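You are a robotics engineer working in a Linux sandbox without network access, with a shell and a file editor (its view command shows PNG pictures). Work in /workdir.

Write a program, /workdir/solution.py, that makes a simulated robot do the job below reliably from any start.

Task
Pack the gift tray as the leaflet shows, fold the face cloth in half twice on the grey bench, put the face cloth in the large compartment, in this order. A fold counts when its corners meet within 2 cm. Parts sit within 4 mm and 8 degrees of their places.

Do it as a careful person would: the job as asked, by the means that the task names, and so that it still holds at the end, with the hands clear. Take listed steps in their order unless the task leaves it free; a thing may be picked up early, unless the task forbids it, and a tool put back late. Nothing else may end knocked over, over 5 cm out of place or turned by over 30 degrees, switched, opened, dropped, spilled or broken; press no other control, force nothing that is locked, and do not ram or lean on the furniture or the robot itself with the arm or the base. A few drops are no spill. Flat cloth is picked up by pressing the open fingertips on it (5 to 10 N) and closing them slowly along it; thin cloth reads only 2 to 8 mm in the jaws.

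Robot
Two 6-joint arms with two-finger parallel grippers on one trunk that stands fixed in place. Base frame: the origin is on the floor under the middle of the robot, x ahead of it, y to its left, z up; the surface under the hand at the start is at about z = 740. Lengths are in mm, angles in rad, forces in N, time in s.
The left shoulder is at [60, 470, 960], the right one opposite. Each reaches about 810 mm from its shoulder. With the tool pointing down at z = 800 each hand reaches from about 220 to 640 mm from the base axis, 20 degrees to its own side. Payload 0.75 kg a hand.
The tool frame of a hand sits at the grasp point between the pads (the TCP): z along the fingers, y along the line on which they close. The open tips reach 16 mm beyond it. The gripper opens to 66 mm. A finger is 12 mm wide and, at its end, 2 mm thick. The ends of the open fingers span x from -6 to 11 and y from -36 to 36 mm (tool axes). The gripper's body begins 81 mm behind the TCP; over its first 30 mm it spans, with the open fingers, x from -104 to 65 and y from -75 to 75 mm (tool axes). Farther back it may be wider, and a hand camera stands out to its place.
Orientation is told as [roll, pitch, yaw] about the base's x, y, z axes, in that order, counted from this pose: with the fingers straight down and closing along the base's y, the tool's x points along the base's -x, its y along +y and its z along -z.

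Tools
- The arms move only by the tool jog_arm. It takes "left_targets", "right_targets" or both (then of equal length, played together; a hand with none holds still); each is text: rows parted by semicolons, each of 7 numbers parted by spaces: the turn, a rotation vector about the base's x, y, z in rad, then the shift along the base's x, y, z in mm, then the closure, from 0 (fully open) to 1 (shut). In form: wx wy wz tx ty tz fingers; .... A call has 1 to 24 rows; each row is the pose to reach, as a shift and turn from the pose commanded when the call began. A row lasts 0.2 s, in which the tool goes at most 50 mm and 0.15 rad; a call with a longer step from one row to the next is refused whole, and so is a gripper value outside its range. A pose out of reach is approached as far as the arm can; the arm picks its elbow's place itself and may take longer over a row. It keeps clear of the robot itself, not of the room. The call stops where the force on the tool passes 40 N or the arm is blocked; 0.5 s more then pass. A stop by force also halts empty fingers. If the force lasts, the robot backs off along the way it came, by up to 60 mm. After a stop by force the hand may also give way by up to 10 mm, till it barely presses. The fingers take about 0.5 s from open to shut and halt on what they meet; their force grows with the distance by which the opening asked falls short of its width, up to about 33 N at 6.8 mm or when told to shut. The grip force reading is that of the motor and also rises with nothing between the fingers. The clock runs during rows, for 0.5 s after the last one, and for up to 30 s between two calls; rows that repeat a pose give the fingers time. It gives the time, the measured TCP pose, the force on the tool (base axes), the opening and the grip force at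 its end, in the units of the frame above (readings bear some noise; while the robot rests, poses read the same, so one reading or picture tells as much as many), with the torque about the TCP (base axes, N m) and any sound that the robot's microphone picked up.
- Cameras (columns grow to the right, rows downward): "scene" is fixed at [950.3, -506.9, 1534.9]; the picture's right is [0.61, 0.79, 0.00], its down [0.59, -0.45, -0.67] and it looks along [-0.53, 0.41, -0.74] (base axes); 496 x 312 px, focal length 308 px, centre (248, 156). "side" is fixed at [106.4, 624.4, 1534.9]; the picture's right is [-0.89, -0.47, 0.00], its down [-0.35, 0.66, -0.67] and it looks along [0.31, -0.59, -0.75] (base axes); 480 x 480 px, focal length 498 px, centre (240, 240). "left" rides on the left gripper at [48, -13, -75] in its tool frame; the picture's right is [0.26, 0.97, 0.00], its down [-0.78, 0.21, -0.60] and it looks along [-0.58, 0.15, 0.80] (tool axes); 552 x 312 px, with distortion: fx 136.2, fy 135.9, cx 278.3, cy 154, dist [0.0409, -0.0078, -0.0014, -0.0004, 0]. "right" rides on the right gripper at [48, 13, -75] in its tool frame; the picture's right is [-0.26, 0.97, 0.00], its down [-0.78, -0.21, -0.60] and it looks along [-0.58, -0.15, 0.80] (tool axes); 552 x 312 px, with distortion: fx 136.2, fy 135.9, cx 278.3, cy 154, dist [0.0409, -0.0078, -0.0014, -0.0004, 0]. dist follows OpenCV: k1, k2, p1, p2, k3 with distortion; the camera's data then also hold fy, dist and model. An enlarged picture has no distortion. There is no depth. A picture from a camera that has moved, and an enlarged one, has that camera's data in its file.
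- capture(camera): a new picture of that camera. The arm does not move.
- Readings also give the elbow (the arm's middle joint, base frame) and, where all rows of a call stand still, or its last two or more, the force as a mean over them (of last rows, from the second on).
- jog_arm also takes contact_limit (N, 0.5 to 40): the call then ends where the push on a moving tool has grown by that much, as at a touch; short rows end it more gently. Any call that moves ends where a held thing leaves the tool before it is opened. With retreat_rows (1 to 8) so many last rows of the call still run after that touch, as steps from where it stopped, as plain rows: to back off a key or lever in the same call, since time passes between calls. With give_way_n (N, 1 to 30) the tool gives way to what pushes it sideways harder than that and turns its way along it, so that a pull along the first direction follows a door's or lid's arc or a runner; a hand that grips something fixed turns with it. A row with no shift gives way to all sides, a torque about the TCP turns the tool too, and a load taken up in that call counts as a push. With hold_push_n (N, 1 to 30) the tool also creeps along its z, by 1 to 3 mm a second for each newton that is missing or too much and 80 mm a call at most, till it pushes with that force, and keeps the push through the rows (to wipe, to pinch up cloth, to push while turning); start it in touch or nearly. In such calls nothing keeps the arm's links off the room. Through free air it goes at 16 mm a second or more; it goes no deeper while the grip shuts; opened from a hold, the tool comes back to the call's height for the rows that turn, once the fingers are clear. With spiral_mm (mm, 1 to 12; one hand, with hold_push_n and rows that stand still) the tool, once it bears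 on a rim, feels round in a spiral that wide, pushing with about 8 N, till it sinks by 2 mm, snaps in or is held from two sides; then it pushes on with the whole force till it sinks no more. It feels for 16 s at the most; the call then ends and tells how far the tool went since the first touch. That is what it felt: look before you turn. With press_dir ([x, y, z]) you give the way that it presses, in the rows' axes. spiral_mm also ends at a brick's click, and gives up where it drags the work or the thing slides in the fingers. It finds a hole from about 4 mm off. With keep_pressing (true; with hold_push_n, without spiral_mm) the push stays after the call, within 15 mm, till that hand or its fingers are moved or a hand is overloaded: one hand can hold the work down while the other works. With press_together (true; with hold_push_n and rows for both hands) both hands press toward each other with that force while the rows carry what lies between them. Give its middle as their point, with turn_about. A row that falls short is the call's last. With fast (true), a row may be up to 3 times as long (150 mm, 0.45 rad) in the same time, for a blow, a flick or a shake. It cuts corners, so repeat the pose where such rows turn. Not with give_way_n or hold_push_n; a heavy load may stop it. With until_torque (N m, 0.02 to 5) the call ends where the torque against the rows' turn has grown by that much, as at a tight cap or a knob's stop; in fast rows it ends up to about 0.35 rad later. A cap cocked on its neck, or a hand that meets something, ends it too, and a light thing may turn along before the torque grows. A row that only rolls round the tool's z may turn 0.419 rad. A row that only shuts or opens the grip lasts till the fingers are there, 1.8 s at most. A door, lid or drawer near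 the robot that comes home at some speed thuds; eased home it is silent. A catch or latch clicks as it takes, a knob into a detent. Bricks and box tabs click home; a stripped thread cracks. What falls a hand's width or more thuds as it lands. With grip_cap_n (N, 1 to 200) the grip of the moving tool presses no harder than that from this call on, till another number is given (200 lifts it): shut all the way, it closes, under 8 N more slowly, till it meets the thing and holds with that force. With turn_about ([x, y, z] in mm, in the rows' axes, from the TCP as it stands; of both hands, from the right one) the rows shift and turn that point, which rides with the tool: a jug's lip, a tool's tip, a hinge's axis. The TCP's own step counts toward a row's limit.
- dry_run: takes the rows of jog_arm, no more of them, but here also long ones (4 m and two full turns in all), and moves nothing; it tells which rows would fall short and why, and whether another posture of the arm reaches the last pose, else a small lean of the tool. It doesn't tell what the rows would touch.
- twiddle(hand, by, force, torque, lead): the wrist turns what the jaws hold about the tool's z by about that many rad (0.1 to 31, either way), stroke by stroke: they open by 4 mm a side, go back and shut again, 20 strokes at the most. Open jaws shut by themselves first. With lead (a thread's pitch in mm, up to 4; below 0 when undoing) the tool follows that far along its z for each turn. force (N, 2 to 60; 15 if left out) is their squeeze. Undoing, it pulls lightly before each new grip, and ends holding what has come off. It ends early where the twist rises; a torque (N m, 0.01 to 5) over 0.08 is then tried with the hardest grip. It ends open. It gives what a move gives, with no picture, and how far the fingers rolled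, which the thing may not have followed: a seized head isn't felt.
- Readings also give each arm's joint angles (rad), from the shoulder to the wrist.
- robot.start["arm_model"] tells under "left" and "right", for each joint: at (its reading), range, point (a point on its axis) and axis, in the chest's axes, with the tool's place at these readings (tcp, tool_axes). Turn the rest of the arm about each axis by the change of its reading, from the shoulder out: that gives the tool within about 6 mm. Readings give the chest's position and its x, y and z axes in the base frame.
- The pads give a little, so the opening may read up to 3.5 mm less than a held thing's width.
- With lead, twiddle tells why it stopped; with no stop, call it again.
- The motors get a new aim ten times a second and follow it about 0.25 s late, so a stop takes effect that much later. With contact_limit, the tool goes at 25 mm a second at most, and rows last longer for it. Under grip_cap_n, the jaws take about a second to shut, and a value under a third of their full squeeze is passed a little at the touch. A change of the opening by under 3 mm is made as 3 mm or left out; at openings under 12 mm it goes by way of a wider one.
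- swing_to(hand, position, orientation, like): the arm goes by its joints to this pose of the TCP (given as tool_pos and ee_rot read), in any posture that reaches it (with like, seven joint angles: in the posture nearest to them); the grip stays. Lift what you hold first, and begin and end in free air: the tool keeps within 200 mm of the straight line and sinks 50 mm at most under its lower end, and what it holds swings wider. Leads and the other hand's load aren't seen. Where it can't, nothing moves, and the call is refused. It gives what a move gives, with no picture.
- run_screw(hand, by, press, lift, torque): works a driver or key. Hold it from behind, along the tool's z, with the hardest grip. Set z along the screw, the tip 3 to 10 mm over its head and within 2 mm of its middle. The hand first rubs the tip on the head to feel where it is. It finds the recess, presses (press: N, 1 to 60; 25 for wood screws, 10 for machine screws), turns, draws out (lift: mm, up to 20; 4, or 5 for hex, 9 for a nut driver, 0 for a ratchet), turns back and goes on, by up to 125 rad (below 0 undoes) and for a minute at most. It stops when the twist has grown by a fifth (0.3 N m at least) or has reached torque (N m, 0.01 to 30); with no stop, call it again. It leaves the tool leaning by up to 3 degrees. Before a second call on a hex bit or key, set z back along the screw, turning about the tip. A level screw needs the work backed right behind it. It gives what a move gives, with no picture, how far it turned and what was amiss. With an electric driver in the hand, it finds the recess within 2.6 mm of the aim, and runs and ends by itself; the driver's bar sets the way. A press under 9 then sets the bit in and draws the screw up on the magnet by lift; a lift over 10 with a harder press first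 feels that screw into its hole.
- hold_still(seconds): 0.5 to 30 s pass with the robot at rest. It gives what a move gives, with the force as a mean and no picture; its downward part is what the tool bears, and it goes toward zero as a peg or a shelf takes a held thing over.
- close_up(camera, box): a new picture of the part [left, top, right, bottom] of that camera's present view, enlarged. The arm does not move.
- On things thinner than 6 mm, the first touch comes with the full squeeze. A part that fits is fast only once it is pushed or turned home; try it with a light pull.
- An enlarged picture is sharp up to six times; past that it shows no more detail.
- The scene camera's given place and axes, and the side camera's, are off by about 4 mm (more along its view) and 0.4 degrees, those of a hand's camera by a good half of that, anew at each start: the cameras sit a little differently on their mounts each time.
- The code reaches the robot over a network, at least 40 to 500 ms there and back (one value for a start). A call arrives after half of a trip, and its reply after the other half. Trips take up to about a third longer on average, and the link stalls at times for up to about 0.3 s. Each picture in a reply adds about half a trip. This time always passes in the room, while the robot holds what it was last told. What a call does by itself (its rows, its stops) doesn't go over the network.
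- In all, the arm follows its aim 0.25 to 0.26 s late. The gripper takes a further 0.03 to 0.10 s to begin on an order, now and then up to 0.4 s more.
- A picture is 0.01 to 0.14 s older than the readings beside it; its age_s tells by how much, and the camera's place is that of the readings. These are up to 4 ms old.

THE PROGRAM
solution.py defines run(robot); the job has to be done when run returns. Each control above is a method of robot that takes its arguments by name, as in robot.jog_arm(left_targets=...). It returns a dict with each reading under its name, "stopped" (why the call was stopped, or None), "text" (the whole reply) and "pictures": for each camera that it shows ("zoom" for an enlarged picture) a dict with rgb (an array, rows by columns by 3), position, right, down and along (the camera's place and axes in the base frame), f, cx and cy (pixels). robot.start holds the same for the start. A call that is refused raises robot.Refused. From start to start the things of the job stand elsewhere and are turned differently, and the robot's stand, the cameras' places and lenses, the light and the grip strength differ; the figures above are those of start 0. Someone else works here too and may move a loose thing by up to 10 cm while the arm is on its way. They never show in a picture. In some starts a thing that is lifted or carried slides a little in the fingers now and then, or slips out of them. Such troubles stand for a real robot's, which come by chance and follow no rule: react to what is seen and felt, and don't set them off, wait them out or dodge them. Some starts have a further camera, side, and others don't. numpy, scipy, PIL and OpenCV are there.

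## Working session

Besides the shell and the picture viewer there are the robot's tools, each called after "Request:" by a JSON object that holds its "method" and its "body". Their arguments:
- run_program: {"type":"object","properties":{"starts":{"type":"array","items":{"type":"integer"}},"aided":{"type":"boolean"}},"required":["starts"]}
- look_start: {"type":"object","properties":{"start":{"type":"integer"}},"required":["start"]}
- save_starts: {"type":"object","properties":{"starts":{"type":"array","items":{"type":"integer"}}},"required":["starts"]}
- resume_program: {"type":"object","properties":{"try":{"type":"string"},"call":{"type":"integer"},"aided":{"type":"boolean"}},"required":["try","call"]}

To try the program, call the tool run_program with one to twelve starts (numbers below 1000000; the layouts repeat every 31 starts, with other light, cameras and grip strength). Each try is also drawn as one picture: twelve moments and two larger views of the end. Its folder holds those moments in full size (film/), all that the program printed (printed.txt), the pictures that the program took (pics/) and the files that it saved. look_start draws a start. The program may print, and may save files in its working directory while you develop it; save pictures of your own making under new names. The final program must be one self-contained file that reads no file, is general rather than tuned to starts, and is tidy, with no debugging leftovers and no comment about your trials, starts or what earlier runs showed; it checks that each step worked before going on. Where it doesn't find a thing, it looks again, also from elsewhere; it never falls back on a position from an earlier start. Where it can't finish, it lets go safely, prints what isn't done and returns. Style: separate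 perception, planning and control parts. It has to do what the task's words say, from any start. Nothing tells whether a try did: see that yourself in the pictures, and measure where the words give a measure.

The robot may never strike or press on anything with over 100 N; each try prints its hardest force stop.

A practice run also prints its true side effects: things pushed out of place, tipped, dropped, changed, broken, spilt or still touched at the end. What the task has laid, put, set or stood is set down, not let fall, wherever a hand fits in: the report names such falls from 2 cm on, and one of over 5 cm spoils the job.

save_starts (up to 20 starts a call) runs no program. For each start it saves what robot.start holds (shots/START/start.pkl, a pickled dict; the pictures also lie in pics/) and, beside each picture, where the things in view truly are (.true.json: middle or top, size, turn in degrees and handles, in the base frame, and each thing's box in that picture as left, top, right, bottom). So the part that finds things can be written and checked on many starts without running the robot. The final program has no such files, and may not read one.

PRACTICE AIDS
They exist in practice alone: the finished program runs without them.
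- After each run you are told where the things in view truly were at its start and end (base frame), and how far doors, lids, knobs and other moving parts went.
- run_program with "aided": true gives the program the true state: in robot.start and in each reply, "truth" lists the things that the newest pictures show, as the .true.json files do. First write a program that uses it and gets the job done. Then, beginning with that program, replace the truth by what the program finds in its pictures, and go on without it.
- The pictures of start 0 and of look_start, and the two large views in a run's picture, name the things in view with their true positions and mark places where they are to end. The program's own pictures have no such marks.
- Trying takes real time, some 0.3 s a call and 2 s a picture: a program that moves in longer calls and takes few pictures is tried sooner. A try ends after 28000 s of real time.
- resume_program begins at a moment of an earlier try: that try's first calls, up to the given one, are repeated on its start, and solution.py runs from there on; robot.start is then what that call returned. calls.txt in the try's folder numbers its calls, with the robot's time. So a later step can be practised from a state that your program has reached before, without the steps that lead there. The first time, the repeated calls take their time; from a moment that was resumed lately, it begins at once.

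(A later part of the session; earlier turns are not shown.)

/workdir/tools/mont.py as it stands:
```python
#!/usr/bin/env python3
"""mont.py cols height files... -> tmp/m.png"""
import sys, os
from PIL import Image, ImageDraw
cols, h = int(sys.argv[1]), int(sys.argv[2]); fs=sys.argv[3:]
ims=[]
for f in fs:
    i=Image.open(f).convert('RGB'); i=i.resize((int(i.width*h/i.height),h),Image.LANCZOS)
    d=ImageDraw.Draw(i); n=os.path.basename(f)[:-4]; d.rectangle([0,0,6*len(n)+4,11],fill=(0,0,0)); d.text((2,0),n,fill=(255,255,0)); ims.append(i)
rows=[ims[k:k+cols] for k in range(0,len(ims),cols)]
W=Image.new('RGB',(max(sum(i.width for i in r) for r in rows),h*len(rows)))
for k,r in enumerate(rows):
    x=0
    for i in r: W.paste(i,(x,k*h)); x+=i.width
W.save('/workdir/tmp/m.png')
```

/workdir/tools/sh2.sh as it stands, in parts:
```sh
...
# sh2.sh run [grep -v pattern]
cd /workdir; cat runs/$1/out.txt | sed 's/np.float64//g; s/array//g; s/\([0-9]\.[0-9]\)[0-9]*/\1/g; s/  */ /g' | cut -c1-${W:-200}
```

Request:
{"method": "run_program", "body": {"starts": [71,54,55,56,57,58,59,60,62,63,69,80], "aided": true}}

```text
start 71: the program ran to its end; ended at 865 s after 585 calls; force stops 0; side effects: none; picture: runs/058_start71/film.png
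truly, at the start (base frame, mm): soap dish middle [407.0, 22.0, 749.0], turned -84.0 degrees; slatted rack middle [389.0, 317.0, 751.0], turned -159.0 degrees; guest soap middle [448.0, 138.0, 751.0], turned 48.0 degrees; tea light middle [479.0, 419.0, 752.0], turned -105.0 degrees; tea light middle [522.0, 243.0, 752.0], turned 82.0 degrees; face cloth middle [490.0, -44.0, 761.0], its own corners [[516.0, 13.0, 743.0], [415.0, -31.0, 743.0], [496.0, -185.0, 743.0], [597.0, 5.0, 744.0]], 37% lying open; grey bench top [682.0, -52.0, 740.0], turned -90.0 degrees; large compartment top [527.0, -352.0, 744.0], turned -90.0 degrees; gift tray middle [477.0, -352.0, 754.0], turned -90.0 degrees
truly, at the end (base frame, mm): soap dish middle [378.0, -352.0, 753.0], turned -90.0 degrees; slatted rack middle [379.0, -353.0, 759.0], turned 89.0 degrees; guest soap middle [378.0, -353.0, 782.0], turned -90.0 degrees; tea light middle [379.0, -274.0, 756.0], turned -164.0 degrees; tea light middle [379.0, -434.0, 756.0], turned 53.0 degrees; face cloth middle [525.0, -352.0, 759.0], its own corners [[598.0, -307.0, 747.0], [545.0, -278.0, 772.0], [534.0, -300.0, 765.0], [586.0, -278.0, 755.0]], 24% lying open; grey bench top [682.0, -52.0, 740.0], turned -90.0 degrees; large compartment top [523.0, -353.0, 744.0], turned -90.0 degrees; gift tray middle [473.0, -353.0, 754.0], turned -90.0 degrees

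start 54: the program ran to its end; ended at 1059 s after 655 calls; force stops 1, the hardest at 40 N; side effects: face cloth is still touched; picture: runs/058_start54/film.png
truly, at the start (base frame, mm): soap dish middle [409.0, 30.0, 749.0], turned 7.0 degrees; slatted rack middle [327.0, 191.0, 751.0], turned 144.0 degrees; guest soap middle [489.0, 143.0, 751.0], turned -27.0 degrees; tea light middle [368.0, -106.0, 752.0], turned 163.0 degrees; tea light middle [435.0, 334.0, 752.0], turned 76.0 degrees; face cloth middle [507.0, -135.0, 760.0], its own corners [[511.0, -58.0, 745.0], [449.0, -135.0, 743.0], [502.0, -277.0, 743.0], [593.0, -59.0, 744.0]], 35% lying open; grey bench top [632.0, -152.0, 740.0], turned -90.0 degrees; large compartment top [477.0, -452.0, 744.0], turned -90.0 degrees; gift tray middle [427.0, -452.0, 754.0], turned -90.0 degrees; gift leaflet middle [705.0, -50.0, 873.0], turned -90.0 degrees
truly, at the end (base frame, mm): soap dish middle [331.0, -454.0, 753.0], turned 90.0 degrees; slatted rack middle [332.0, -454.0, 759.0], turned 89.0 degrees; guest soap middle [332.0, -453.0, 782.0], turned -90.0 degrees; tea light middle [332.0, -533.0, 756.0], turned 13.0 degrees; tea light middle [332.0, -375.0, 756.0], turned 46.0 degrees; face cloth middle [306.0, -58.0, 756.0], its own corners [[310.0, 84.0, 743.0], [317.0, 73.0, 743.0], [321.0, -180.0, 808.0], [324.0, -192.0, 746.0]], 47% lying open; grey bench top [632.0, -152.0, 740.0], turned -90.0 degrees; large compartment top [476.0, -454.0, 744.0], turned -90.0 degrees; gift tray middle [426.0, -454.0, 754.0], turned -90.0 degrees; gift leaflet middle [705.0, -50.0, 873.0], turned -90.0 degrees

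start 55: the program ran to its end; ended at 628 s after 407 calls; force stops 0; side effects: none; picture: runs/058_start55/film.png
truly, at the start (base frame, mm): soap dish middle [332.0, 270.0, 749.0], turned -180.0 degrees; slatted rack middle [511.0, 99.0, 751.0], turned -20.0 degrees; guest soap middle [307.0, 91.0, 751.0], turned 99.0 degrees; tea light middle [328.0, 181.0, 752.0], turned -75.0 degrees; tea light middle [505.0, 355.0, 752.0], turned -115.0 degrees; face cloth middle [469.0, -65.0, 763.0], its own corners [[468.0, 13.0, 744.0], [421.0, -78.0, 743.0], [516.0, -197.0, 743.0], [531.0, 23.0, 744.0]], 32% lying open; grey bench top [632.0, -52.0, 740.0], turned -90.0 degrees; large compartment top [477.0, -352.0, 744.0], turned -90.0 degrees; gift tray middle [427.0, -352.0, 754.0], turned -90.0 degrees
truly, at the end (base frame, mm): soap dish middle [335.0, -354.0, 753.0], turned 90.0 degrees; slatted rack middle [334.0, -355.0, 759.0], turned -91.0 degrees; guest soap middle [334.0, -355.0, 782.0], turned 89.0 degrees; tea light middle [333.0, -274.0, 756.0], turned -74.0 degrees; tea light middle [333.0, -434.0, 756.0], turned 93.0 degrees; face cloth middle [477.0, -349.0, 757.0], its own corners [[547.0, -292.0, 747.0], [547.0, -291.0, 769.0], [546.0, -282.0, 760.0], [539.0, -284.0, 752.0]], 26% lying open; grey bench top [632.0, -52.0, 740.0], turned -90.0 degrees; large compartment top [477.0, -353.0, 744.0], turned -90.0 degrees; gift tray middle [427.0, -353.0, 754.0], turned -90.0 degrees

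start 56: the program ran to its end; ended at 529 s after 402 calls; force stops 0; side effects: none; picture: runs/058_start56/film.png
truly, at the start (base frame, mm): soap dish middle [311.0, 480.0, 749.0], turned -169.0 degrees; slatted rack middle [439.0, 468.0, 751.0], turned -159.0 degrees; guest soap middle [295.0, 333.0, 751.0], turned 45.0 degrees; tea light middle [329.0, 180.0, 752.0], turned 113.0 degrees; tea light middle [525.0, 267.0, 752.0], turned 110.0 degrees; face cloth middle [406.0, 72.0, 762.0], its own corners [[447.0, 137.0, 744.0], [359.0, 91.0, 743.0], [370.0, -66.0, 743.0], [507.0, 110.0, 744.0]], 33% lying open; grey bench top [632.0, 48.0, 740.0], turned -90.0 degrees; large compartment top [477.0, -252.0, 744.0], turned -90.0 degrees; gift tray middle [427.0, -252.0, 754.0], turned -90.0 degrees
truly, at the end (base frame, mm): soap dish middle [334.0, -253.0, 753.0], turned 90.0 degrees; slatted rack middle [334.0, -252.0, 759.0], turned 90.0 degrees; guest soap middle [334.0, -252.0, 782.0], turned -90.0 degrees; tea light middle [334.0, -333.0, 756.0], turned 114.0 degrees; tea light middle [334.0, -173.0, 756.0], turned 141.0 degrees; face cloth middle [472.0, -252.0, 757.0], its own corners [[538.0, -185.0, 747.0], [540.0, -193.0, 769.0], [537.0, -182.0, 759.0], [527.0, -181.0, 754.0]], 26% lying open; grey bench top [632.0, 48.0, 740.0], turned -90.0 degrees; large compartment top [477.0, -252.0, 744.0], turned -90.0 degrees; gift tray middle [427.0, -252.0, 754.0], turned -90.0 degrees

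start 57: the program ran to its end; ended at 808 s after 497 calls; force stops 0; side effects: none; picture: runs/058_start57/film.png
truly, at the start (base frame, mm): soap dish middle [535.0, 165.0, 749.0], turned 137.0 degrees; slatted rack middle [426.0, 453.0, 751.0], turned 89.0 degrees; guest soap middle [383.0, 191.0, 751.0], turned 51.0 degrees; tea light middle [456.0, 271.0, 752.0], turned -164.0 degrees; tea light middle [420.0, 341.0, 752.0], turned 137.0 degrees; face cloth middle [546.0, -63.0, 760.0], its own corners [[571.0, 9.0, 745.0], [491.0, -48.0, 743.0], [515.0, -203.0, 743.0], [636.0, -7.0, 743.0]], 34% lying open; grey bench top [632.0, -52.0, 740.0], turned -90.0 degrees; large compartment top [477.0, -352.0, 744.0], turned -90.0 degrees
truly, at the end (base frame, mm): soap dish middle [332.0, -352.0, 753.0], turned 90.0 degrees; slatted rack middle [333.0, -354.0, 759.0], turned 90.0 degrees; guest soap middle [333.0, -354.0, 782.0], turned -90.0 degrees; tea light middle [334.0, -272.0, 756.0], turned 171.0 degrees; tea light middle [333.0, -433.0, 756.0], turned 100.0 degrees; face cloth middle [471.0, -350.0, 758.0], its own corners [[533.0, -291.0, 754.0], [542.0, -298.0, 759.0], [543.0, -295.0, 765.0], [544.0, -282.0, 751.0]], 26% lying open; grey bench top [632.0, -52.0, 740.0], turned -90.0 degrees; large compartment top [477.0, -352.0, 744.0], turned -90.0 degrees; gift tray middle [427.0, -352.0, 754.0], turned -90.0 degrees

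start 58: the program ran to its end; ended at 775 s after 504 calls; force stops 0; side effects: none; picture: runs/058_start58/film.png
truly, at the start (base frame, mm): soap dish middle [413.0, 120.0, 749.0], turned 68.0 degrees; slatted rack middle [420.0, 351.0, 751.0], turned 131.0 degrees; guest soap middle [547.0, 195.0, 751.0], turned -79.0 degrees; tea light middle [348.0, 221.0, 752.0], turned 133.0 degrees; tea light middle [649.0, 284.0, 752.0], turned -42.0 degrees; face cloth middle [559.0, -83.0, 762.0], its own corners [[569.0, -1.0, 746.0], [509.0, -86.0, 743.0], [570.0, -223.0, 743.0], [649.0, -17.0, 744.0]], 33% lying open; grey bench top [682.0, -102.0, 740.0], turned -90.0 degrees; large compartment top [527.0, -402.0, 744.0], turned -90.0 degrees
truly, at the end (base frame, mm): soap dish middle [382.0, -402.0, 753.0], turned 90.0 degrees; slatted rack middle [382.0, -403.0, 759.0], turned 90.0 degrees; guest soap middle [381.0, -403.0, 782.0], turned -90.0 degrees; tea light middle [383.0, -482.0, 756.0], turned -77.0 degrees; tea light middle [382.0, -323.0, 756.0], turned -73.0 degrees; face cloth middle [528.0, -400.0, 758.0], its own corners [[596.0, -341.0, 747.0], [601.0, -341.0, 768.0], [596.0, -332.0, 759.0], [590.0, -336.0, 753.0]], 27% lying open; grey bench top [682.0, -102.0, 740.0], turned -90.0 degrees; large compartment top [527.0, -402.0, 744.0], turned -90.0 degrees; gift tray middle [477.0, -402.0, 754.0], turned -90.0 degrees

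start 59: the program ran to its end; ended at 528 s after 379 calls; force stops 0; side effects: none; picture: runs/058_start59/film.png
truly, at the start (base frame, mm): soap dish middle [350.0, 416.0, 749.0], turned -36.0 degrees; slatted rack middle [595.0, 252.0, 751.0], turned 94.0 degrees; guest soap middle [621.0, 146.0, 751.0], turned 174.0 degrees; tea light middle [572.0, 433.0, 752.0], turned 105.0 degrees; tea light middle [495.0, 340.0, 752.0], turned -143.0 degrees; face cloth middle [459.0, -34.0, 762.0], its own corners [[485.0, 39.0, 745.0], [405.0, -25.0, 743.0], [437.0, -174.0, 743.0], [555.0, 20.0, 744.0]], 33% lying open; grey bench top [682.0, -52.0, 740.0], turned -90.0 degrees; large compartment top [527.0, -352.0, 744.0], turned -90.0 degrees; gift tray middle [477.0, -352.0, 754.0], turned -90.0 degrees
truly, at the end (base frame, mm): soap dish middle [378.0, -354.0, 753.0], turned -90.0 degrees; slatted rack middle [376.0, -356.0, 759.0], turned 90.0 degrees; guest soap middle [377.0, -358.0, 782.0], turned 90.0 degrees; tea light middle [572.0, 433.0, 752.0], turned 105.0 degrees; tea light middle [495.0, 340.0, 752.0], turned -143.0 degrees; face cloth middle [459.0, -34.0, 762.0], its own corners [[485.0, 39.0, 745.0], [405.0, -25.0, 743.0], [437.0, -174.0, 743.0], [555.0, 20.0, 744.0]], 33% lying open; grey bench top [682.0, -52.0, 740.0], turned -90.0 degrees; large compartment top [523.0, -354.0, 744.0], turned -90.0 degrees; gift tray middle [473.0, -354.0, 754.0], turned -90.0 degrees

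start 60: the program ran to its end; ended at 676 s after 492 calls; force stops 0; side effects: none; picture: runs/058_start60/film.png
truly, at the start (base frame, mm): soap dish middle [429.0, 263.0, 749.0], turned -88.0 degrees; slatted rack middle [488.0, 421.0, 751.0], turned 103.0 degrees; guest soap middle [501.0, 71.0, 751.0], turned 35.0 degrees; tea light middle [310.0, 187.0, 752.0], turned 70.0 degrees; tea light middle [532.0, 263.0, 752.0], turned -94.0 degrees; face cloth middle [491.0, -111.0, 761.0], its own corners [[506.0, -35.0, 747.0], [435.0, -110.0, 743.0], [487.0, -253.0, 743.0], [569.0, -43.0, 746.0]], 34% lying open; grey bench top [632.0, -102.0, 740.0], turned -90.0 degrees; large compartment top [477.0, -402.0, 744.0], turned -90.0 degrees; gift tray middle [427.0, -402.0, 754.0], turned -90.0 degrees; gift leaflet middle [720.0, -220.0, 873.0], turned -85.0 degrees
truly, at the end (base frame, mm): soap dish middle [332.0, -404.0, 753.0], turned -90.0 degrees; slatted rack middle [332.0, -404.0, 759.0], turned 89.0 degrees; guest soap middle [334.0, -405.0, 782.0], turned -90.0 degrees; tea light middle [333.0, -483.0, 756.0], turned -139.0 degrees; tea light middle [333.0, -325.0, 756.0], turned -63.0 degrees; face cloth middle [472.0, -401.0, 757.0], its own corners [[540.0, -338.0, 747.0], [537.0, -340.0, 766.0], [536.0, -331.0, 759.0], [530.0, -332.0, 753.0]], 26% lying open; grey bench top [632.0, -102.0, 740.0], turned -90.0 degrees; large compartment top [476.0, -403.0, 744.0], turned -90.0 degrees; gift tray middle [426.0, -404.0, 754.0], turned -90.0 degrees

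start 62: the program ran to its end; ended at 781 s after 466 calls; force stops 0; side effects: none; picture: runs/058_start62/film.png
truly, at the start (base frame, mm): soap dish middle [383.0, 130.0, 749.0], turned 165.0 degrees; slatted rack middle [374.0, 367.0, 751.0], turned 25.0 degrees; guest soap middle [594.0, 172.0, 751.0], turned 94.0 degrees; tea light middle [515.0, 264.0, 752.0], turned -93.0 degrees; tea light middle [345.0, 278.0, 752.0], turned 81.0 degrees; face cloth middle [447.0, -53.0, 761.0], its own corners [[482.0, 15.0, 743.0], [397.0, -36.0, 743.0], [407.0, -193.0, 743.0], [554.0, -18.0, 744.0]], 35% lying open; grey bench top [682.0, -52.0, 740.0], turned -90.0 degrees; large compartment top [527.0, -352.0, 744.0], turned -90.0 degrees; gift tray middle [477.0, -352.0, 754.0], turned -90.0 degrees
truly, at the end (base frame, mm): soap dish middle [384.0, -352.0, 753.0], turned 90.0 degrees; slatted rack middle [383.0, -352.0, 759.0], turned -91.0 degrees; guest soap middle [383.0, -353.0, 782.0], turned 90.0 degrees; tea light middle [384.0, -432.0, 756.0], turned -124.0 degrees; tea light middle [383.0, -272.0, 756.0], turned 51.0 degrees; face cloth middle [523.0, -353.0, 757.0], its own corners [[590.0, -289.0, 747.0], [590.0, -291.0, 767.0], [596.0, -291.0, 755.0], [581.0, -286.0, 753.0]], 26% lying open; grey bench top [682.0, -52.0, 740.0], turned -90.0 degrees; large compartment top [527.0, -352.0, 744.0], turned -90.0 degrees; gift tray middle [477.0, -352.0, 754.0], turned -90.0 degrees

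start 63: the program ran to its end; ended at 662 s after 453 calls; force stops 0; side effects: none; picture: runs/058_start63/film.png
truly, at the start (base frame, mm): soap dish middle [349.0, 65.0, 749.0], turned -109.0 degrees; slatted rack middle [299.0, 367.0, 751.0], turned 72.0 degrees; guest soap middle [381.0, 183.0, 751.0], turned 92.0 degrees; tea light middle [555.0, 147.0, 752.0], turned 179.0 degrees; tea light middle [391.0, 319.0, 752.0], turned 161.0 degrees; face cloth middle [504.0, -153.0, 761.0], its own corners [[531.0, -80.0, 746.0], [451.0, -139.0, 743.0], [477.0, -294.0, 743.0], [597.0, -98.0, 745.0]], 35% lying open; grey bench top [632.0, -152.0, 740.0], turned -90.0 degrees; large compartment top [477.0, -452.0, 744.0], turned -90.0 degrees; gift tray middle [427.0, -452.0, 754.0], turned -90.0 degrees; gift leaflet middle [772.0, -110.0, 873.0], turned -86.0 degrees
truly, at the end (base frame, mm): soap dish middle [332.0, -453.0, 753.0], turned -90.0 degrees; slatted rack middle [332.0, -454.0, 759.0], turned -90.0 degrees; guest soap middle [332.0, -455.0, 782.0], turned -89.0 degrees; tea light middle [333.0, -374.0, 756.0], turned 118.0 degrees; tea light middle [332.0, -534.0, 756.0], turned -46.0 degrees; face cloth middle [471.0, -453.0, 757.0], its own corners [[540.0, -389.0, 747.0], [542.0, -398.0, 768.0], [536.0, -384.0, 758.0], [533.0, -384.0, 753.0]], 26% lying open; grey bench top [632.0, -152.0, 740.0], turned -90.0 degrees; large compartment top [476.0, -452.0, 744.0], turned -90.0 degrees; gift tray middle [426.0, -452.0, 754.0], turned -90.0 degrees

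start 69: the program ran to its end; ended at 661 s after 454 calls; force stops 0; side effects: none; picture: runs/058_start69/film.png
truly, at the start (base frame, mm): soap dish middle [301.0, 182.0, 749.0], turned -129.0 degrees; slatted rack middle [510.0, 253.0, 751.0], turned -116.0 degrees; guest soap middle [309.0, 349.0, 751.0], turned 35.0 degrees; tea light middle [375.0, 482.0, 752.0], turned 18.0 degrees; tea light middle [411.0, 281.0, 752.0], turned -50.0 degrees; face cloth middle [445.0, 33.0, 761.0], its own corners [[448.0, 116.0, 746.0], [391.0, 28.0, 743.0], [464.0, -108.0, 743.0], [519.0, 110.0, 745.0]], 34% lying open; grey bench top [632.0, -2.0, 740.0], turned -90.0 degrees; large compartment top [477.0, -302.0, 744.0], turned -90.0 degrees; gift tray middle [427.0, -302.0, 754.0], turned -90.0 degrees; gift leaflet middle [763.0, 128.0, 873.0], turned -100.0 degrees
truly, at the end (base frame, mm): soap dish middle [334.0, -301.0, 753.0], turned -90.0 degrees; slatted rack middle [334.0, -302.0, 759.0], turned -91.0 degrees; guest soap middle [332.0, -302.0, 782.0], turned -90.0 degrees; tea light middle [335.0, -223.0, 756.0], turned -43.0 degrees; tea light middle [334.0, -381.0, 756.0], turned -81.0 degrees; face cloth middle [476.0, -305.0, 757.0], its own corners [[544.0, -242.0, 747.0], [545.0, -246.0, 770.0], [545.0, -238.0, 762.0], [536.0, -238.0, 756.0]], 27% lying open; grey bench top [632.0, -2.0, 740.0], turned -90.0 degrees; large compartment top [478.0, -302.0, 744.0], turned -90.0 degrees; gift tray middle [428.0, -302.0, 754.0], turned -90.0 degrees

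start 80: the program ran to its end; ended at 1157 s after 772 calls; force stops 0; side effects: none; picture: runs/058_start80/film.png
truly, at the start (base frame, mm): soap dish middle [323.0, 127.0, 749.0], turned -18.0 degrees; slatted rack middle [437.0, 370.0, 751.0], turned -61.0 degrees; guest soap middle [455.0, 173.0, 751.0], turned -90.0 degrees; tea light middle [292.0, 402.0, 752.0], turned -151.0 degrees; tea light middle [441.0, 271.0, 752.0], turned 175.0 degrees; face cloth middle [419.0, -99.0, 760.0], its own corners [[464.0, -39.0, 743.0], [363.0, -73.0, 743.0], [353.0, -234.0, 743.0], [523.0, -68.0, 743.0]], 37% lying open; grey bench top [632.0, -102.0, 740.0], turned -90.0 degrees; large compartment top [477.0, -402.0, 744.0], turned -90.0 degrees; gift tray middle [427.0, -402.0, 754.0], turned -90.0 degrees; gift leaflet middle [781.0, -32.0, 873.0], turned -103.0 degrees
truly, at the end (base frame, mm): soap dish middle [338.0, -404.0, 753.0], turned -91.0 degrees; slatted rack middle [338.0, -406.0, 759.0], turned -91.0 degrees; guest soap middle [338.0, -404.0, 782.0], turned -90.0 degrees; tea light middle [338.0, -323.0, 756.0], turned 152.0 degrees; tea light middle [339.0, -482.0, 756.0], turned -36.0 degrees; face cloth middle [346.0, 3.0, 752.0], its own corners [[411.0, 88.0, 743.0], [242.0, 37.0, 751.0], [419.0, -116.0, 743.0], [499.0, -15.0, 745.0]], 49% lying open; grey bench top [632.0, -102.0, 740.0], turned -90.0 degrees; large compartment top [482.0, -404.0, 744.0], turned -91.0 degrees; gift leaflet middle [781.0, -32.0, 873.0], turned -103.0 degrees; gift tray middle [432.0, -404.0, 754.0], turned -91.0 degrees
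```

```bash
cd /workdir && cat > tools/sum.sh <<'EOF'
#!/bin/sh
cd /workdir; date; python3 an/tab.py "$1*"
for r in runs/$1_*; do echo ${r#runs/} $(grep "^TROUBLE\|^Runtime\|^ALL DONE\|Error" $r/out.txt | cut -c1-60) $(tail -1 $r/out.txt) lost $(grep -c "^LOST" $r/out.txt) failed $(grep -c "^FAILED" $r/out.txt) pair $(grep -c "^pair  " $r/out.txt) $(grep "^HEM\|^STATE\|^REVIEW" $r/out.txt | awk '{print $1}' | sed 's/STATE//'); done
EOF
chmod +x tools/sum.sh; tools/sum.sh 058; python3 an/f1.py '058*'
```

```text
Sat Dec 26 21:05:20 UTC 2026
058_start55  f1 L -10,  4 R   3, 13 | pin dy  -8 -12 -14 off  11 o 7.5  7.0 |  -9,  4  -1, 12  -3,  8 S12 |  -8,  8  -1, 10   0,  1 S11
058_start56  f1 L -12,  0 R   3, 13 | pin dy -10 -15 -14 off  14 o 8.4  6.5 | -12,  2   1,  2  -1, -1 S13 | -11,  4  -1,  3   2, -8 S18
058_start57  f1 L -10, -4 R   2, 16 | pin dy  -8  -9  -9 off  16 o 8.0  7.4 | -12,  0  -2, -3  -5,  2 S12 | -11, -9  -2,-16  -1,-13 S16
058_start58  f1 L  -7,  3 R   2, 13 | pin dy -12 -15 -18 off  10 o 7.3  6.3 |  -6,  3   1,  9   1,  4 S 9 |  -6,  5   0,  9   5,  0 S12
058_start60  f1 L -13,  3 R   2, 15 | pin dy -12 -15 -14 off  16 o 8.6  7.0 | -12,  4  -4,  6  -9,  5 S13 | -10,  6  -4,  7  -3, -2 S12
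058_start62  f1 L  -8, -2 R   6, 21 | pin dy  -8 -10 -10 off  21 o 7.3  6.6 |  -8,  0   6,  4  -4,  4 S15 |  -9,  3   6, -2   0, -2 S16
058_start63  f1 L  -8,  2 R  -4, 23 | pin dy  -7 -10 -12 off  21 o 7.4  6.3 |  -8,  2  -4,  6  -4, -1 S 8 |  -7,  5  -4,  5   2, -9 S17
058_start69  f1 L  -9, -2 R   1, 13 | pin dy -10 -16 -16 off  13 o 8.6  7.0 |  -7,  0   2,  2   0,  0 S 9 |  -8,  4   1,  4   1, -4 S12
058_start71  f1 L  -9, 22 R  -2, 36 | pin dy -13  13  -8 off  15 o 7.4  7.0 | -10, 24 -62, 13 -59, 27 S65 | -12, 29 -64,  7 -53, 29 S64
058_start54 if s.n > LIMIT[0] or time.time() - s.t0 > LIMIT[1]: rais RuntimeError: debug limit real 1703 sim 1059 lost 0 failed 11 pair 10 0 0 HEM 0 HEM 0 0 HEM 0 HEM 0
058_start55 ALL DONE real 733 sim 628 lost 1 failed 0 pair 2 0 HEM 1 2 2
058_start56 ALL DONE real 638 sim 529 lost 0 failed 0 pair 1 0 HEM 1 2 2
058_start57 ALL DONE real 1041 sim 808 lost 2 failed 2 pair 3 0 HEM 0 HEM 1 2 2
058_start58 ALL DONE real 882 sim 775 lost 0 failed 0 pair 2 0 HEM 1 2 2
058_start59 TROUBLE the guest soap is not in its place real 484 sim 528 lost 0 failed 0 pair 0
058_start60 ALL DONE real 826 sim 676 lost 0 failed 0 pair 2 0 HEM 1 2 2
058_start62 ALL DONE real 1035 sim 781 lost 0 failed 0 pair 4 0 HEM 1 2 2
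058_start63 ALL DONE real 805 sim 662 lost 2 failed 0 pair 2 0 HEM 1 2 2
058_start69 ALL DONE real 796 sim 661 lost 0 failed 0 pair 1 0 HEM 1 2 2
058_start71 ALL DONE real 1333 sim 865 lost 4 failed 1 pair 5 0 0 HEM 1 2 2
058_start80 TROUBLE the face cloth did not stay folded real 1254 sim 1157 lost 0 failed 0 pair 21 0 0 0 0 0 0 0 0 0 0 0 0 0 0 0 0
058_start55 L -10,  4 R   3, 13| left o3.7 flag  13,  1,  0 over  14, 25 lowmove   6, -1 | right o3.3 flag  11,  0,  3 over  15,-27 lowmove   0,  0| span 212 hem 263 z 8 15
058_start56 L -12,  0 R   3, 13| left o4.0 flag  10,  1, 15 over  11, 23 lowmove   6, -1 | right o3.4 flag  13,  1,  8 over  15,-25 lowmove   0,  1| span 212 hem 259 z 16 15
058_start57 L -10, -4 R   2, 16| left o4.5 flag   9,  5,  9 over   7, 22 lowmove   0,  0 | right o3.2 flag  12, -2, 14 over  15,-26 lowmove   0,  0| span 207 hem 256 z 13 10
058_start58 L  -7,  3 R   2, 13| left o2.8 flag   6,  4, 17 over  17, 27 lowmove   4, -1 | right o3.5 flag  10, -1,  2 over  13,-30 lowmove   1,  1| span 208 hem 264 z 14 13
058_start60 L -13,  3 R   2, 15| left o2.7 flag   0,  4, 20 over   8, 25 lowmove   2,  0 | right o3.1 flag   9,  0,  6 over  14,-24 lowmove   0,  0| span 214 hem 263 z 17 14
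058_start62 L  -8, -2 R   6, 21| left o2.6 flag  10,  2, 17 over   8, 25 lowmove   1, -1 | right o4.3 flag  10,  1,  6 over  19,-21 lowmove   0,  1| span 208 hem 255 z 18 13
058_start63 L  -8,  2 R  -4, 23| left o2.2 flag   2,  6, 17 over   9, 29 lowmove   2,  0 | right o3.3 flag  11,  0,  9 over  10,-20 lowmove   0,  0| span 206 hem 255 z 13 30
058_start69 L  -9, -2 R   1, 13| left o3.9 flag  12,  3, 13 over   9, 24 lowmove   1,  0 | right o3.1 flag  10,  0,  1 over  16,-25 lowmove   2,  3| span 207 hem 257 z 17 11
058_start71 L  -9, 22 R  -2, 36| left o2.7 flag  15,  3, 13 over  18, 30 lowmove   3, -5 | right o4.1 flag  16, 11, -1 over   7,  2 lowmove   0, -1| span 229 hem 259 z 14 9
```

```bash
cd /workdir && awk '/^STATE0/{f=1} f' runs/058_start80/out.txt | sed 's/np.float64//g; s/array//g; s/\([0-9]\.[0-9]\)[0-9]*/\1/g; s/  */ /g' | grep -v CHECKP | sed 's/| [lr] \[ *\(29[0-9]\|30[0-9]\)[^|]*//g' | cut -c1-330 | head -42; ls runs/058_start80/o*.jpg | head -20 | tr '\n' ' '
```

```text
STATE0 n289 t388 [[464, -39, 743], [363, -73, 743], [353, -234, 743], [523, -68, 743]] 0.3 797.0
pair [[(([530.6, -67.4]), (169.7), (0.7)), (([ 456.2, -232.9]), (76.5), (1.5)), (([ 345.6, -104.4]), (-39.1), (1.9)), (([ 355.5, -236.3]), (1.1), (3.1)), (([428.8, 20.0]), (-126.5), (4.7))], [(([530.3, -71.7]), (169.9), (0.9)), (([ 355.3, -239.0]), (-0.3), (1.2)), (([ 346.5, -107.9]), (-38.6), (1.7)), (([435.3, 16.8]), (-137.5),
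pair n296 t397 [[464, -39, 743], [363, -73, 743], [353, -234, 743], [523, -68, 743]] 0.3 797.0 | r [ 415.5 -127.2 984.9] o65.9 Fz-5
down n300 t402 [[464, -39, 743], [363, -72, 743], [352, -233, 743], [524, -68, 743]] 0.3 795.0 | r [ 391.7 -100.3 751.8] o65.9 Fz6
down n301 t403 [[464, -39, 743], [362, -72, 743], [353, -231, 743], [524, -68, 743]] 0.3 795.0 | r [ 393.6 -100.1 750.3] o65.9 Fz8
down n302 t404 [[464, -39, 743], [363, -72, 743], [354, -231, 743], [525, -68, 743]] 0.3 794.0 | r [394.3 -99.8 749. ] o65.9 Fz11
down n303 t405 [[464, -38, 743], [363, -71, 743], [356, -230, 743], [527, -69, 743]] 0.3 794.0 | r [396. -99.2 748.5] o65.9 Fz12
down n304 t407 [[464, -38, 743], [363, -71, 743], [356, -230, 743], [527, -69, 743]] 0.3 794.0 | r [396.6 -98.7 748. ] o65.9 Fz16
pinched n306 t410 [[465, -36, 743], [360, -67, 746], [367, -226, 743], [529, -70, 743]] 0.3 795.0 | r [ 399.2 -100.1 748.5] o14.6 Fz16
dragged n307 t414 [[433, 56, 743], [338, 12, 743], [426, -107, 743], [560, -22, 743]] 0.3 792.0 | r [387.9 15.1 752.7] o10.5 Fz5
open n308 t417 [[434, 58, 743], [338, 11, 744], [424, -106, 743], [566, -12, 743]] 0.3 792.0 | r [388.7 14.3 752.1] o60.2 Fz0
free n309 t418 [[434, 57, 743], [335, 15, 744], [424, -107, 743], [566, -12, 743]] 0.3 795.0 | r [384.7 15.4 810. ] o60.2 Fz-3
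pair [[(([ 427.9, -108.9]), (24.1), (1.3)), (([572.4, -10.6]), (140.8), (1.8)), (([454.9, 132.3]), (-168.9), (4.2)), (([347.8, -12.9]), (2.8), (6.8))], [(([ 429.3, -112.8]), (27.7), (0.6)), (([574.3, -14.6]), (141.1), (1.2))], [(([ 428.6, -110.9 ]), (25.9), (1.2)), (([573.3, -12.6]), (141.0), (1.8))]]
pair n317 t432 [[434, 57, 743], [335, 15, 744], [424, -107, 743], [566, -12, 743]] 0.3 795.0 | r [402.4 -44.2 975.1] o65.9 Fz-4
down n321 t438 [[434, 58, 742], [335, 16, 744], [424, -107, 743], [566, -12, 743]] 0.3 793.0 | r [458.4 0.9 752.8] o65.9 Fz3
down n322 t439 [[434, 59, 742], [335, 15, 744], [425, -107, 743], [566, -12, 743]] 0.3 793.0 | r [458.6 1.2 749.4] o65.9 Fz7
down n323 t440 [[435, 59, 742], [335, 15, 744], [425, -107, 743], [566, -12, 743]] 0.3 793.0 | r [460.3 1.3 749.6] o65.9 Fz8
down n324 t441 [[435, 60, 742], [335, 15, 745], [426, -107, 743], [566, -12, 743]] 0.3 793.0 | r [461.3 2.4 749.8] o65.9 Fz10
pinched n326 t449 [[436, 59, 743], [336, 14, 751], [434, -114, 743], [574, -6, 743]] 0.3 798.0 | r [460.8 4.8 749.4] o7.8 Fz12
dragged n327 t453 [[441, 114, 743], [279, 51, 745], [449, -78, 743], [528, 16, 745]] 0.4 801.0 | r [381.5 22.6 750.5] o5.4 Fz-0
open n328 t461 [[438, 116, 743], [263, 63, 745], [442, -72, 743], [527, 18, 745]] 0.5 784.0 | r [380.1 24.8 754.3] o59.4 Fz1
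free n329 t462 [[438, 116, 743], [264, 64, 744], [442, -74, 743], [528, 18, 745]] 0.5 784.0 | r [378.4 21.9 812.7] o59.7 Fz-5
pair [[(([534.7, 17.3]), (122.3), (0.6)), (([410.1, 180.7]), (-139.6), (1.2)), (([399. , -90.1]), (36.0), (2.2)), (([258.2, 5.4]), (5.7), (5.1)), (([247.6, 49.3]), (-64.4), (5.6)), (([450.4, -70.1]), (98.1), (7.1))], [(([537.1, 13.6]), (122.3), (0.7)), (([263.3, 3.5 ]), (8.4), (2.0)), (([417.3, 179.1]), (-140.1), (2.6)), (([253.
pair n337 t476 [[438, 116, 743], [264, 64, 744], [442, -74, 743], [528, 18, 745]] 0.5 784.0 | r [359.1 -7.4 975.9] o65.6 Fz-4
down n342 t485 [[439, 116, 743], [264, 65, 744], [442, -74, 743], [528, 18, 745]] 0.5 783.0 | l [397.3 83.5 749. ] o63.5 Fz3
down n343 t486 [[438, 115, 743], [264, 65, 744], [442, -74, 743], [528, 18, 745]] 0.5 783.0 | l [397.6 83.1 747.2] o63.7 Fz6
down n344 t487 [[439, 114, 743], [264, 66, 744], [442, -74, 743], [528, 18, 745]] 0.5 783.0 | l [398.7 81.8 746.2] o63.7 Fz10
down n345 t488 [[440, 112, 743], [264, 66, 744], [442, -76, 743], [529, 17, 745]] 0.5 782.0 | l [400. 80.1 746.2] o63.7 Fz14
pinched n347 t498 [[420, 94, 743], [267, 68, 745], [441, -80, 743], [528, 22, 744]] 0.4 780.0 | l [401.9 80.5 746.7] o8.6 Fz14
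dragged n348 t503 [[384, 62, 743], [273, 30, 769], [463, -101, 743], [512, 53, 744]] 0.4 783.0 | l [388.4 33.7 748.3] o6.8 Fz4
open n349 t506 [[375, 86, 743], [274, 27, 771], [465, -101, 743], [506, 61, 744]] 0.4 783.0 | l [387.5 32.4 748.3] o59.7 Fz4
free n350 t508 [[375, 92, 743], [271, 26, 770], [465, -101, 743], [508, 62, 745]] 0.4 785.0 | l [386.8 32.8 809.1] o59.7 Fz-6
pair [[(([515.5, 61.3]), (158.5), (0.8)), (([308.6, 108.1]), (-86.0), (3.1)), (([ 447.4, -112.0]), (46.9), (7.1)), (([472.6, -96.0]), (103.1), (8.4))], [(([516.8, 58.7]), (159.2), (0.7)), (([ 470.3, -106.5]), (81.2), (1.4)), (([311.0, 107.9]), (-84.7), (4.1)), (([262.4, 28.9]), (-87.5), (5.8)), (([260.8, -26.6]), (-17.7), (6.9))
pair n358 t520 [[375, 92, 743], [271, 26, 770], [465, -101, 743], [508, 62, 745]] 0.4 785.0 | r [358. -33.1 977.4] o65.6 Fz-4
down n363 t529 [[375, 93, 743], [273, 25, 773], [465, -99, 743], [508, 62, 745]] 0.4 781.0 | l [397.4 13.7 752.4] o65.6 Fz5
down n364 t530 [[375, 93, 743], [273, 24, 774], [465, -99, 743], [508, 62, 745]] 0.4 781.0 | l [397.9 13.1 750.4] o65.6 Fz6
down n365 t531 [[375, 93, 743], [274, 24, 774], [465, -99, 743], [508, 62, 745]] 0.4 781.0 | l [398.3 11.9 748.4] o65.6 Fz12
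down n366 t532 [[375, 93, 743], [275, 22, 775], [466, -99, 743], [508, 62, 745]] 0.4 781.0 | l [399.5 10.1 748.9] o65.6 Fz10
down n367 t533 [[376, 93, 743], [275, 21, 775], [467, -99, 743], [508, 62, 745]] 0.4 781.0 | l [400. 8.8 748.6] o65.6 Fz14
pinched n369 t543 [[375, 97, 744], [287, 17, 775], [467, -102, 743], [487, 59, 745]] 0.4 782.0 | l [395.8 7.7 746.9] o7.8 Fz14
dragged n370 t548 [[405, 95, 743], [271, 37, 758], [435, -105, 743], [455, 41, 750]] 0.3 782.0 | l [383.6 7.2 749.1] o4.1 Fz1
open n371 t550 [[403, 95, 743], [245, 37, 757], [426, -103, 743], [495, 12, 745]] 0.4 782.0 | l [381.5 6.2 749.1] o59.7 Fz-1
runs/058_start80/o293_left.jpg runs/058_start80/o296_right.jpg runs/058_start80/o314_left.jpg runs/058_start80/o317_right.jpg runs/058_start80/o334_left.jpg runs/058_start80/o337_right.jpg runs/058_start80/o355_left.jpg runs/058_start80/o358_right.jpg runs/058_start80/o377_left.jpg runs/058_start80/o380_right.jpg runs/058_start80/o400_left.jpg runs/058_start80/o403_right.jpg runs/058_start80/o407_right.jpg runs/058_start80/o410_right.jpg runs/058_start80/o424_left.jpg runs/058_start80/o427_right.jpg runs/058_start80/o431_right.jpg runs/058_start80/o434_right.jpg runs/058_start80/o448_left.jpg runs/058_start80/o451_right.jpg 
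```

```bash
cd /workdir && cat > tools/ev.sh <<'EOF'
#!/bin/sh
# ev.sh RUN : compact list of cloth events
cd /workdir; awk '/^STATE0/{f=1} f' runs/$1/out.txt | sed 's/np.float64//g; s/array//g; s/\([0-9]\)\.[0-9]*\([] ,)]\)/\1\2/g; s/  */ /g' | grep -v "CHECKP\|^down\|^free\|^open\|^   fit\|^ fit\|^NOTE\|^pair n\|^hover\|^under" | sed 's/| [lr] \[ *\(29[0-9]\|30[0-9]\)[^|]*//g; s/^pair .*\], \(\[[^[]*\(\[[^]]*\][^[]*\)*\]\)\]$/pair \1/' | tr -d '(),' | cut -c1-${W:-170}
EOF
chmod +x tools/ev.sh; tools/ev.sh 058_start80 | sed -n '14,50p'; cd runs/058_start80; python3 ../../tools/mont.py 2 250 o296_right.jpg o317_right.jpg o337_right.jpg o380_right.jpg o403_right.jpg o407_right.jpg o410_right.jpg o431_right.jpg
```

```text
pair [[504 8 ] 134 0 [367 154] -131 2]
pinched n392 t590 [[401 88 743] [245 36 758] [425 -109 743] [483 19 746]] 0 782 | l [384 27 745 ] o8 Fz12
dragged n393 t594 [[408 87 743] [245 37 758] [423 -110 743] [466 8 743]] 0 782 | l [381 14 746] o8 Fz2
pair [[506 -18] 132 0 [395 139] -152 2]
 near right [506 -18] [[507 -19] 134 0]
 near right [507 -19] [[507 -19 ] 134 0]
STATE0 n416 t626 [[411 88 743] [242 37 751] [419 -116 743] [499 -15 745]] 0 782 | r [489 -24 865] o35 Fz-1
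pair [[506 -18] 132 0 [395  139] -152 2]
 near right [506 -18] [[507  -20] 134 0]
 near right [507 -20] [[507 -20] 134 0]
STATE0 n440 t662 [[411 88 743] [242 37 751] [419 -116 743] [499 -15 745]] 0 782 | r [489 -24 883] o35 Fz1
pair [[506 -17] 133 0 [395  140] -151 2]
 near right [506 -17] [[507 -19] 135 0]
 near right [507 -19] [[507 -19 ] 134 0]
STATE0 n465 t699 [[411 88 743] [242 37 751] [419 -116 743] [499 -15 745]] 0 782 | r [488 -24 878] o35 Fz1
pair [[506 -18 ] 132 0 [395 139] -152 2]
 near right [506 -18 ] [[507 -19] 134 0]
 near right [507 -19] [[507 -20 ] 134 0]
STATE0 n489 t734 [[411 88 743] [242 37 751] [419 -116 743] [499 -15 745]] 0 782 | r [491 -21 883] o35 Fz2
pair [[506 -18] 133 0 [395 140] -152 2]
 near right [506 -18] [[507 -19] 134 0]
 near right [507 -19] [[507 -19] 134 0]
STATE0 n510 t767 [[411 88 743] [242 37 751] [419 -116 743] [499 -15 745]] 0 782 | r [489 -19 877 ] o35 Fz0
pair [[505 -18] 132 0 [395  140] -152 2]
 near right [505 -18] [[506 -19] 134 0]
 near right [506 -19] [[507 -20] 134 0]
STATE0 n532 t800 [[411 88 743] [242 37 751] [419 -116 743] [499 -15 745]] 0 782 | r [486 -22 849] o35 Fz2
pair [[506 -18] 132 1 [395 140 ] -152 2]
 near right [506 -18] [[507 -20] 133 0]
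 near right [507 -20] [[506 -19] 134 0]
STATE0 n554 t833 [[411 88 743] [242 37 751] [419 -116 743] [499 -15 745]] 0 782 | r [487 -26 859] o36 Fz-1
pair [[506 -18] 132 0 [395 140] -152 2]
 near right [506 -18] [[507 -19] 134 0]
 near right [507 -19] [[507 -19] 134 0]
STATE0 n578 t868 [[411 88 743] [242 37 751] [419 -116 743] [499 -15 745]] 0 782 | r [486 -26 859] o35 Fz-0
pair [[506 -17] 133 0 [395 139] -152 2]
 near right [506 -17] [[507 -20 ] 134 0]
```

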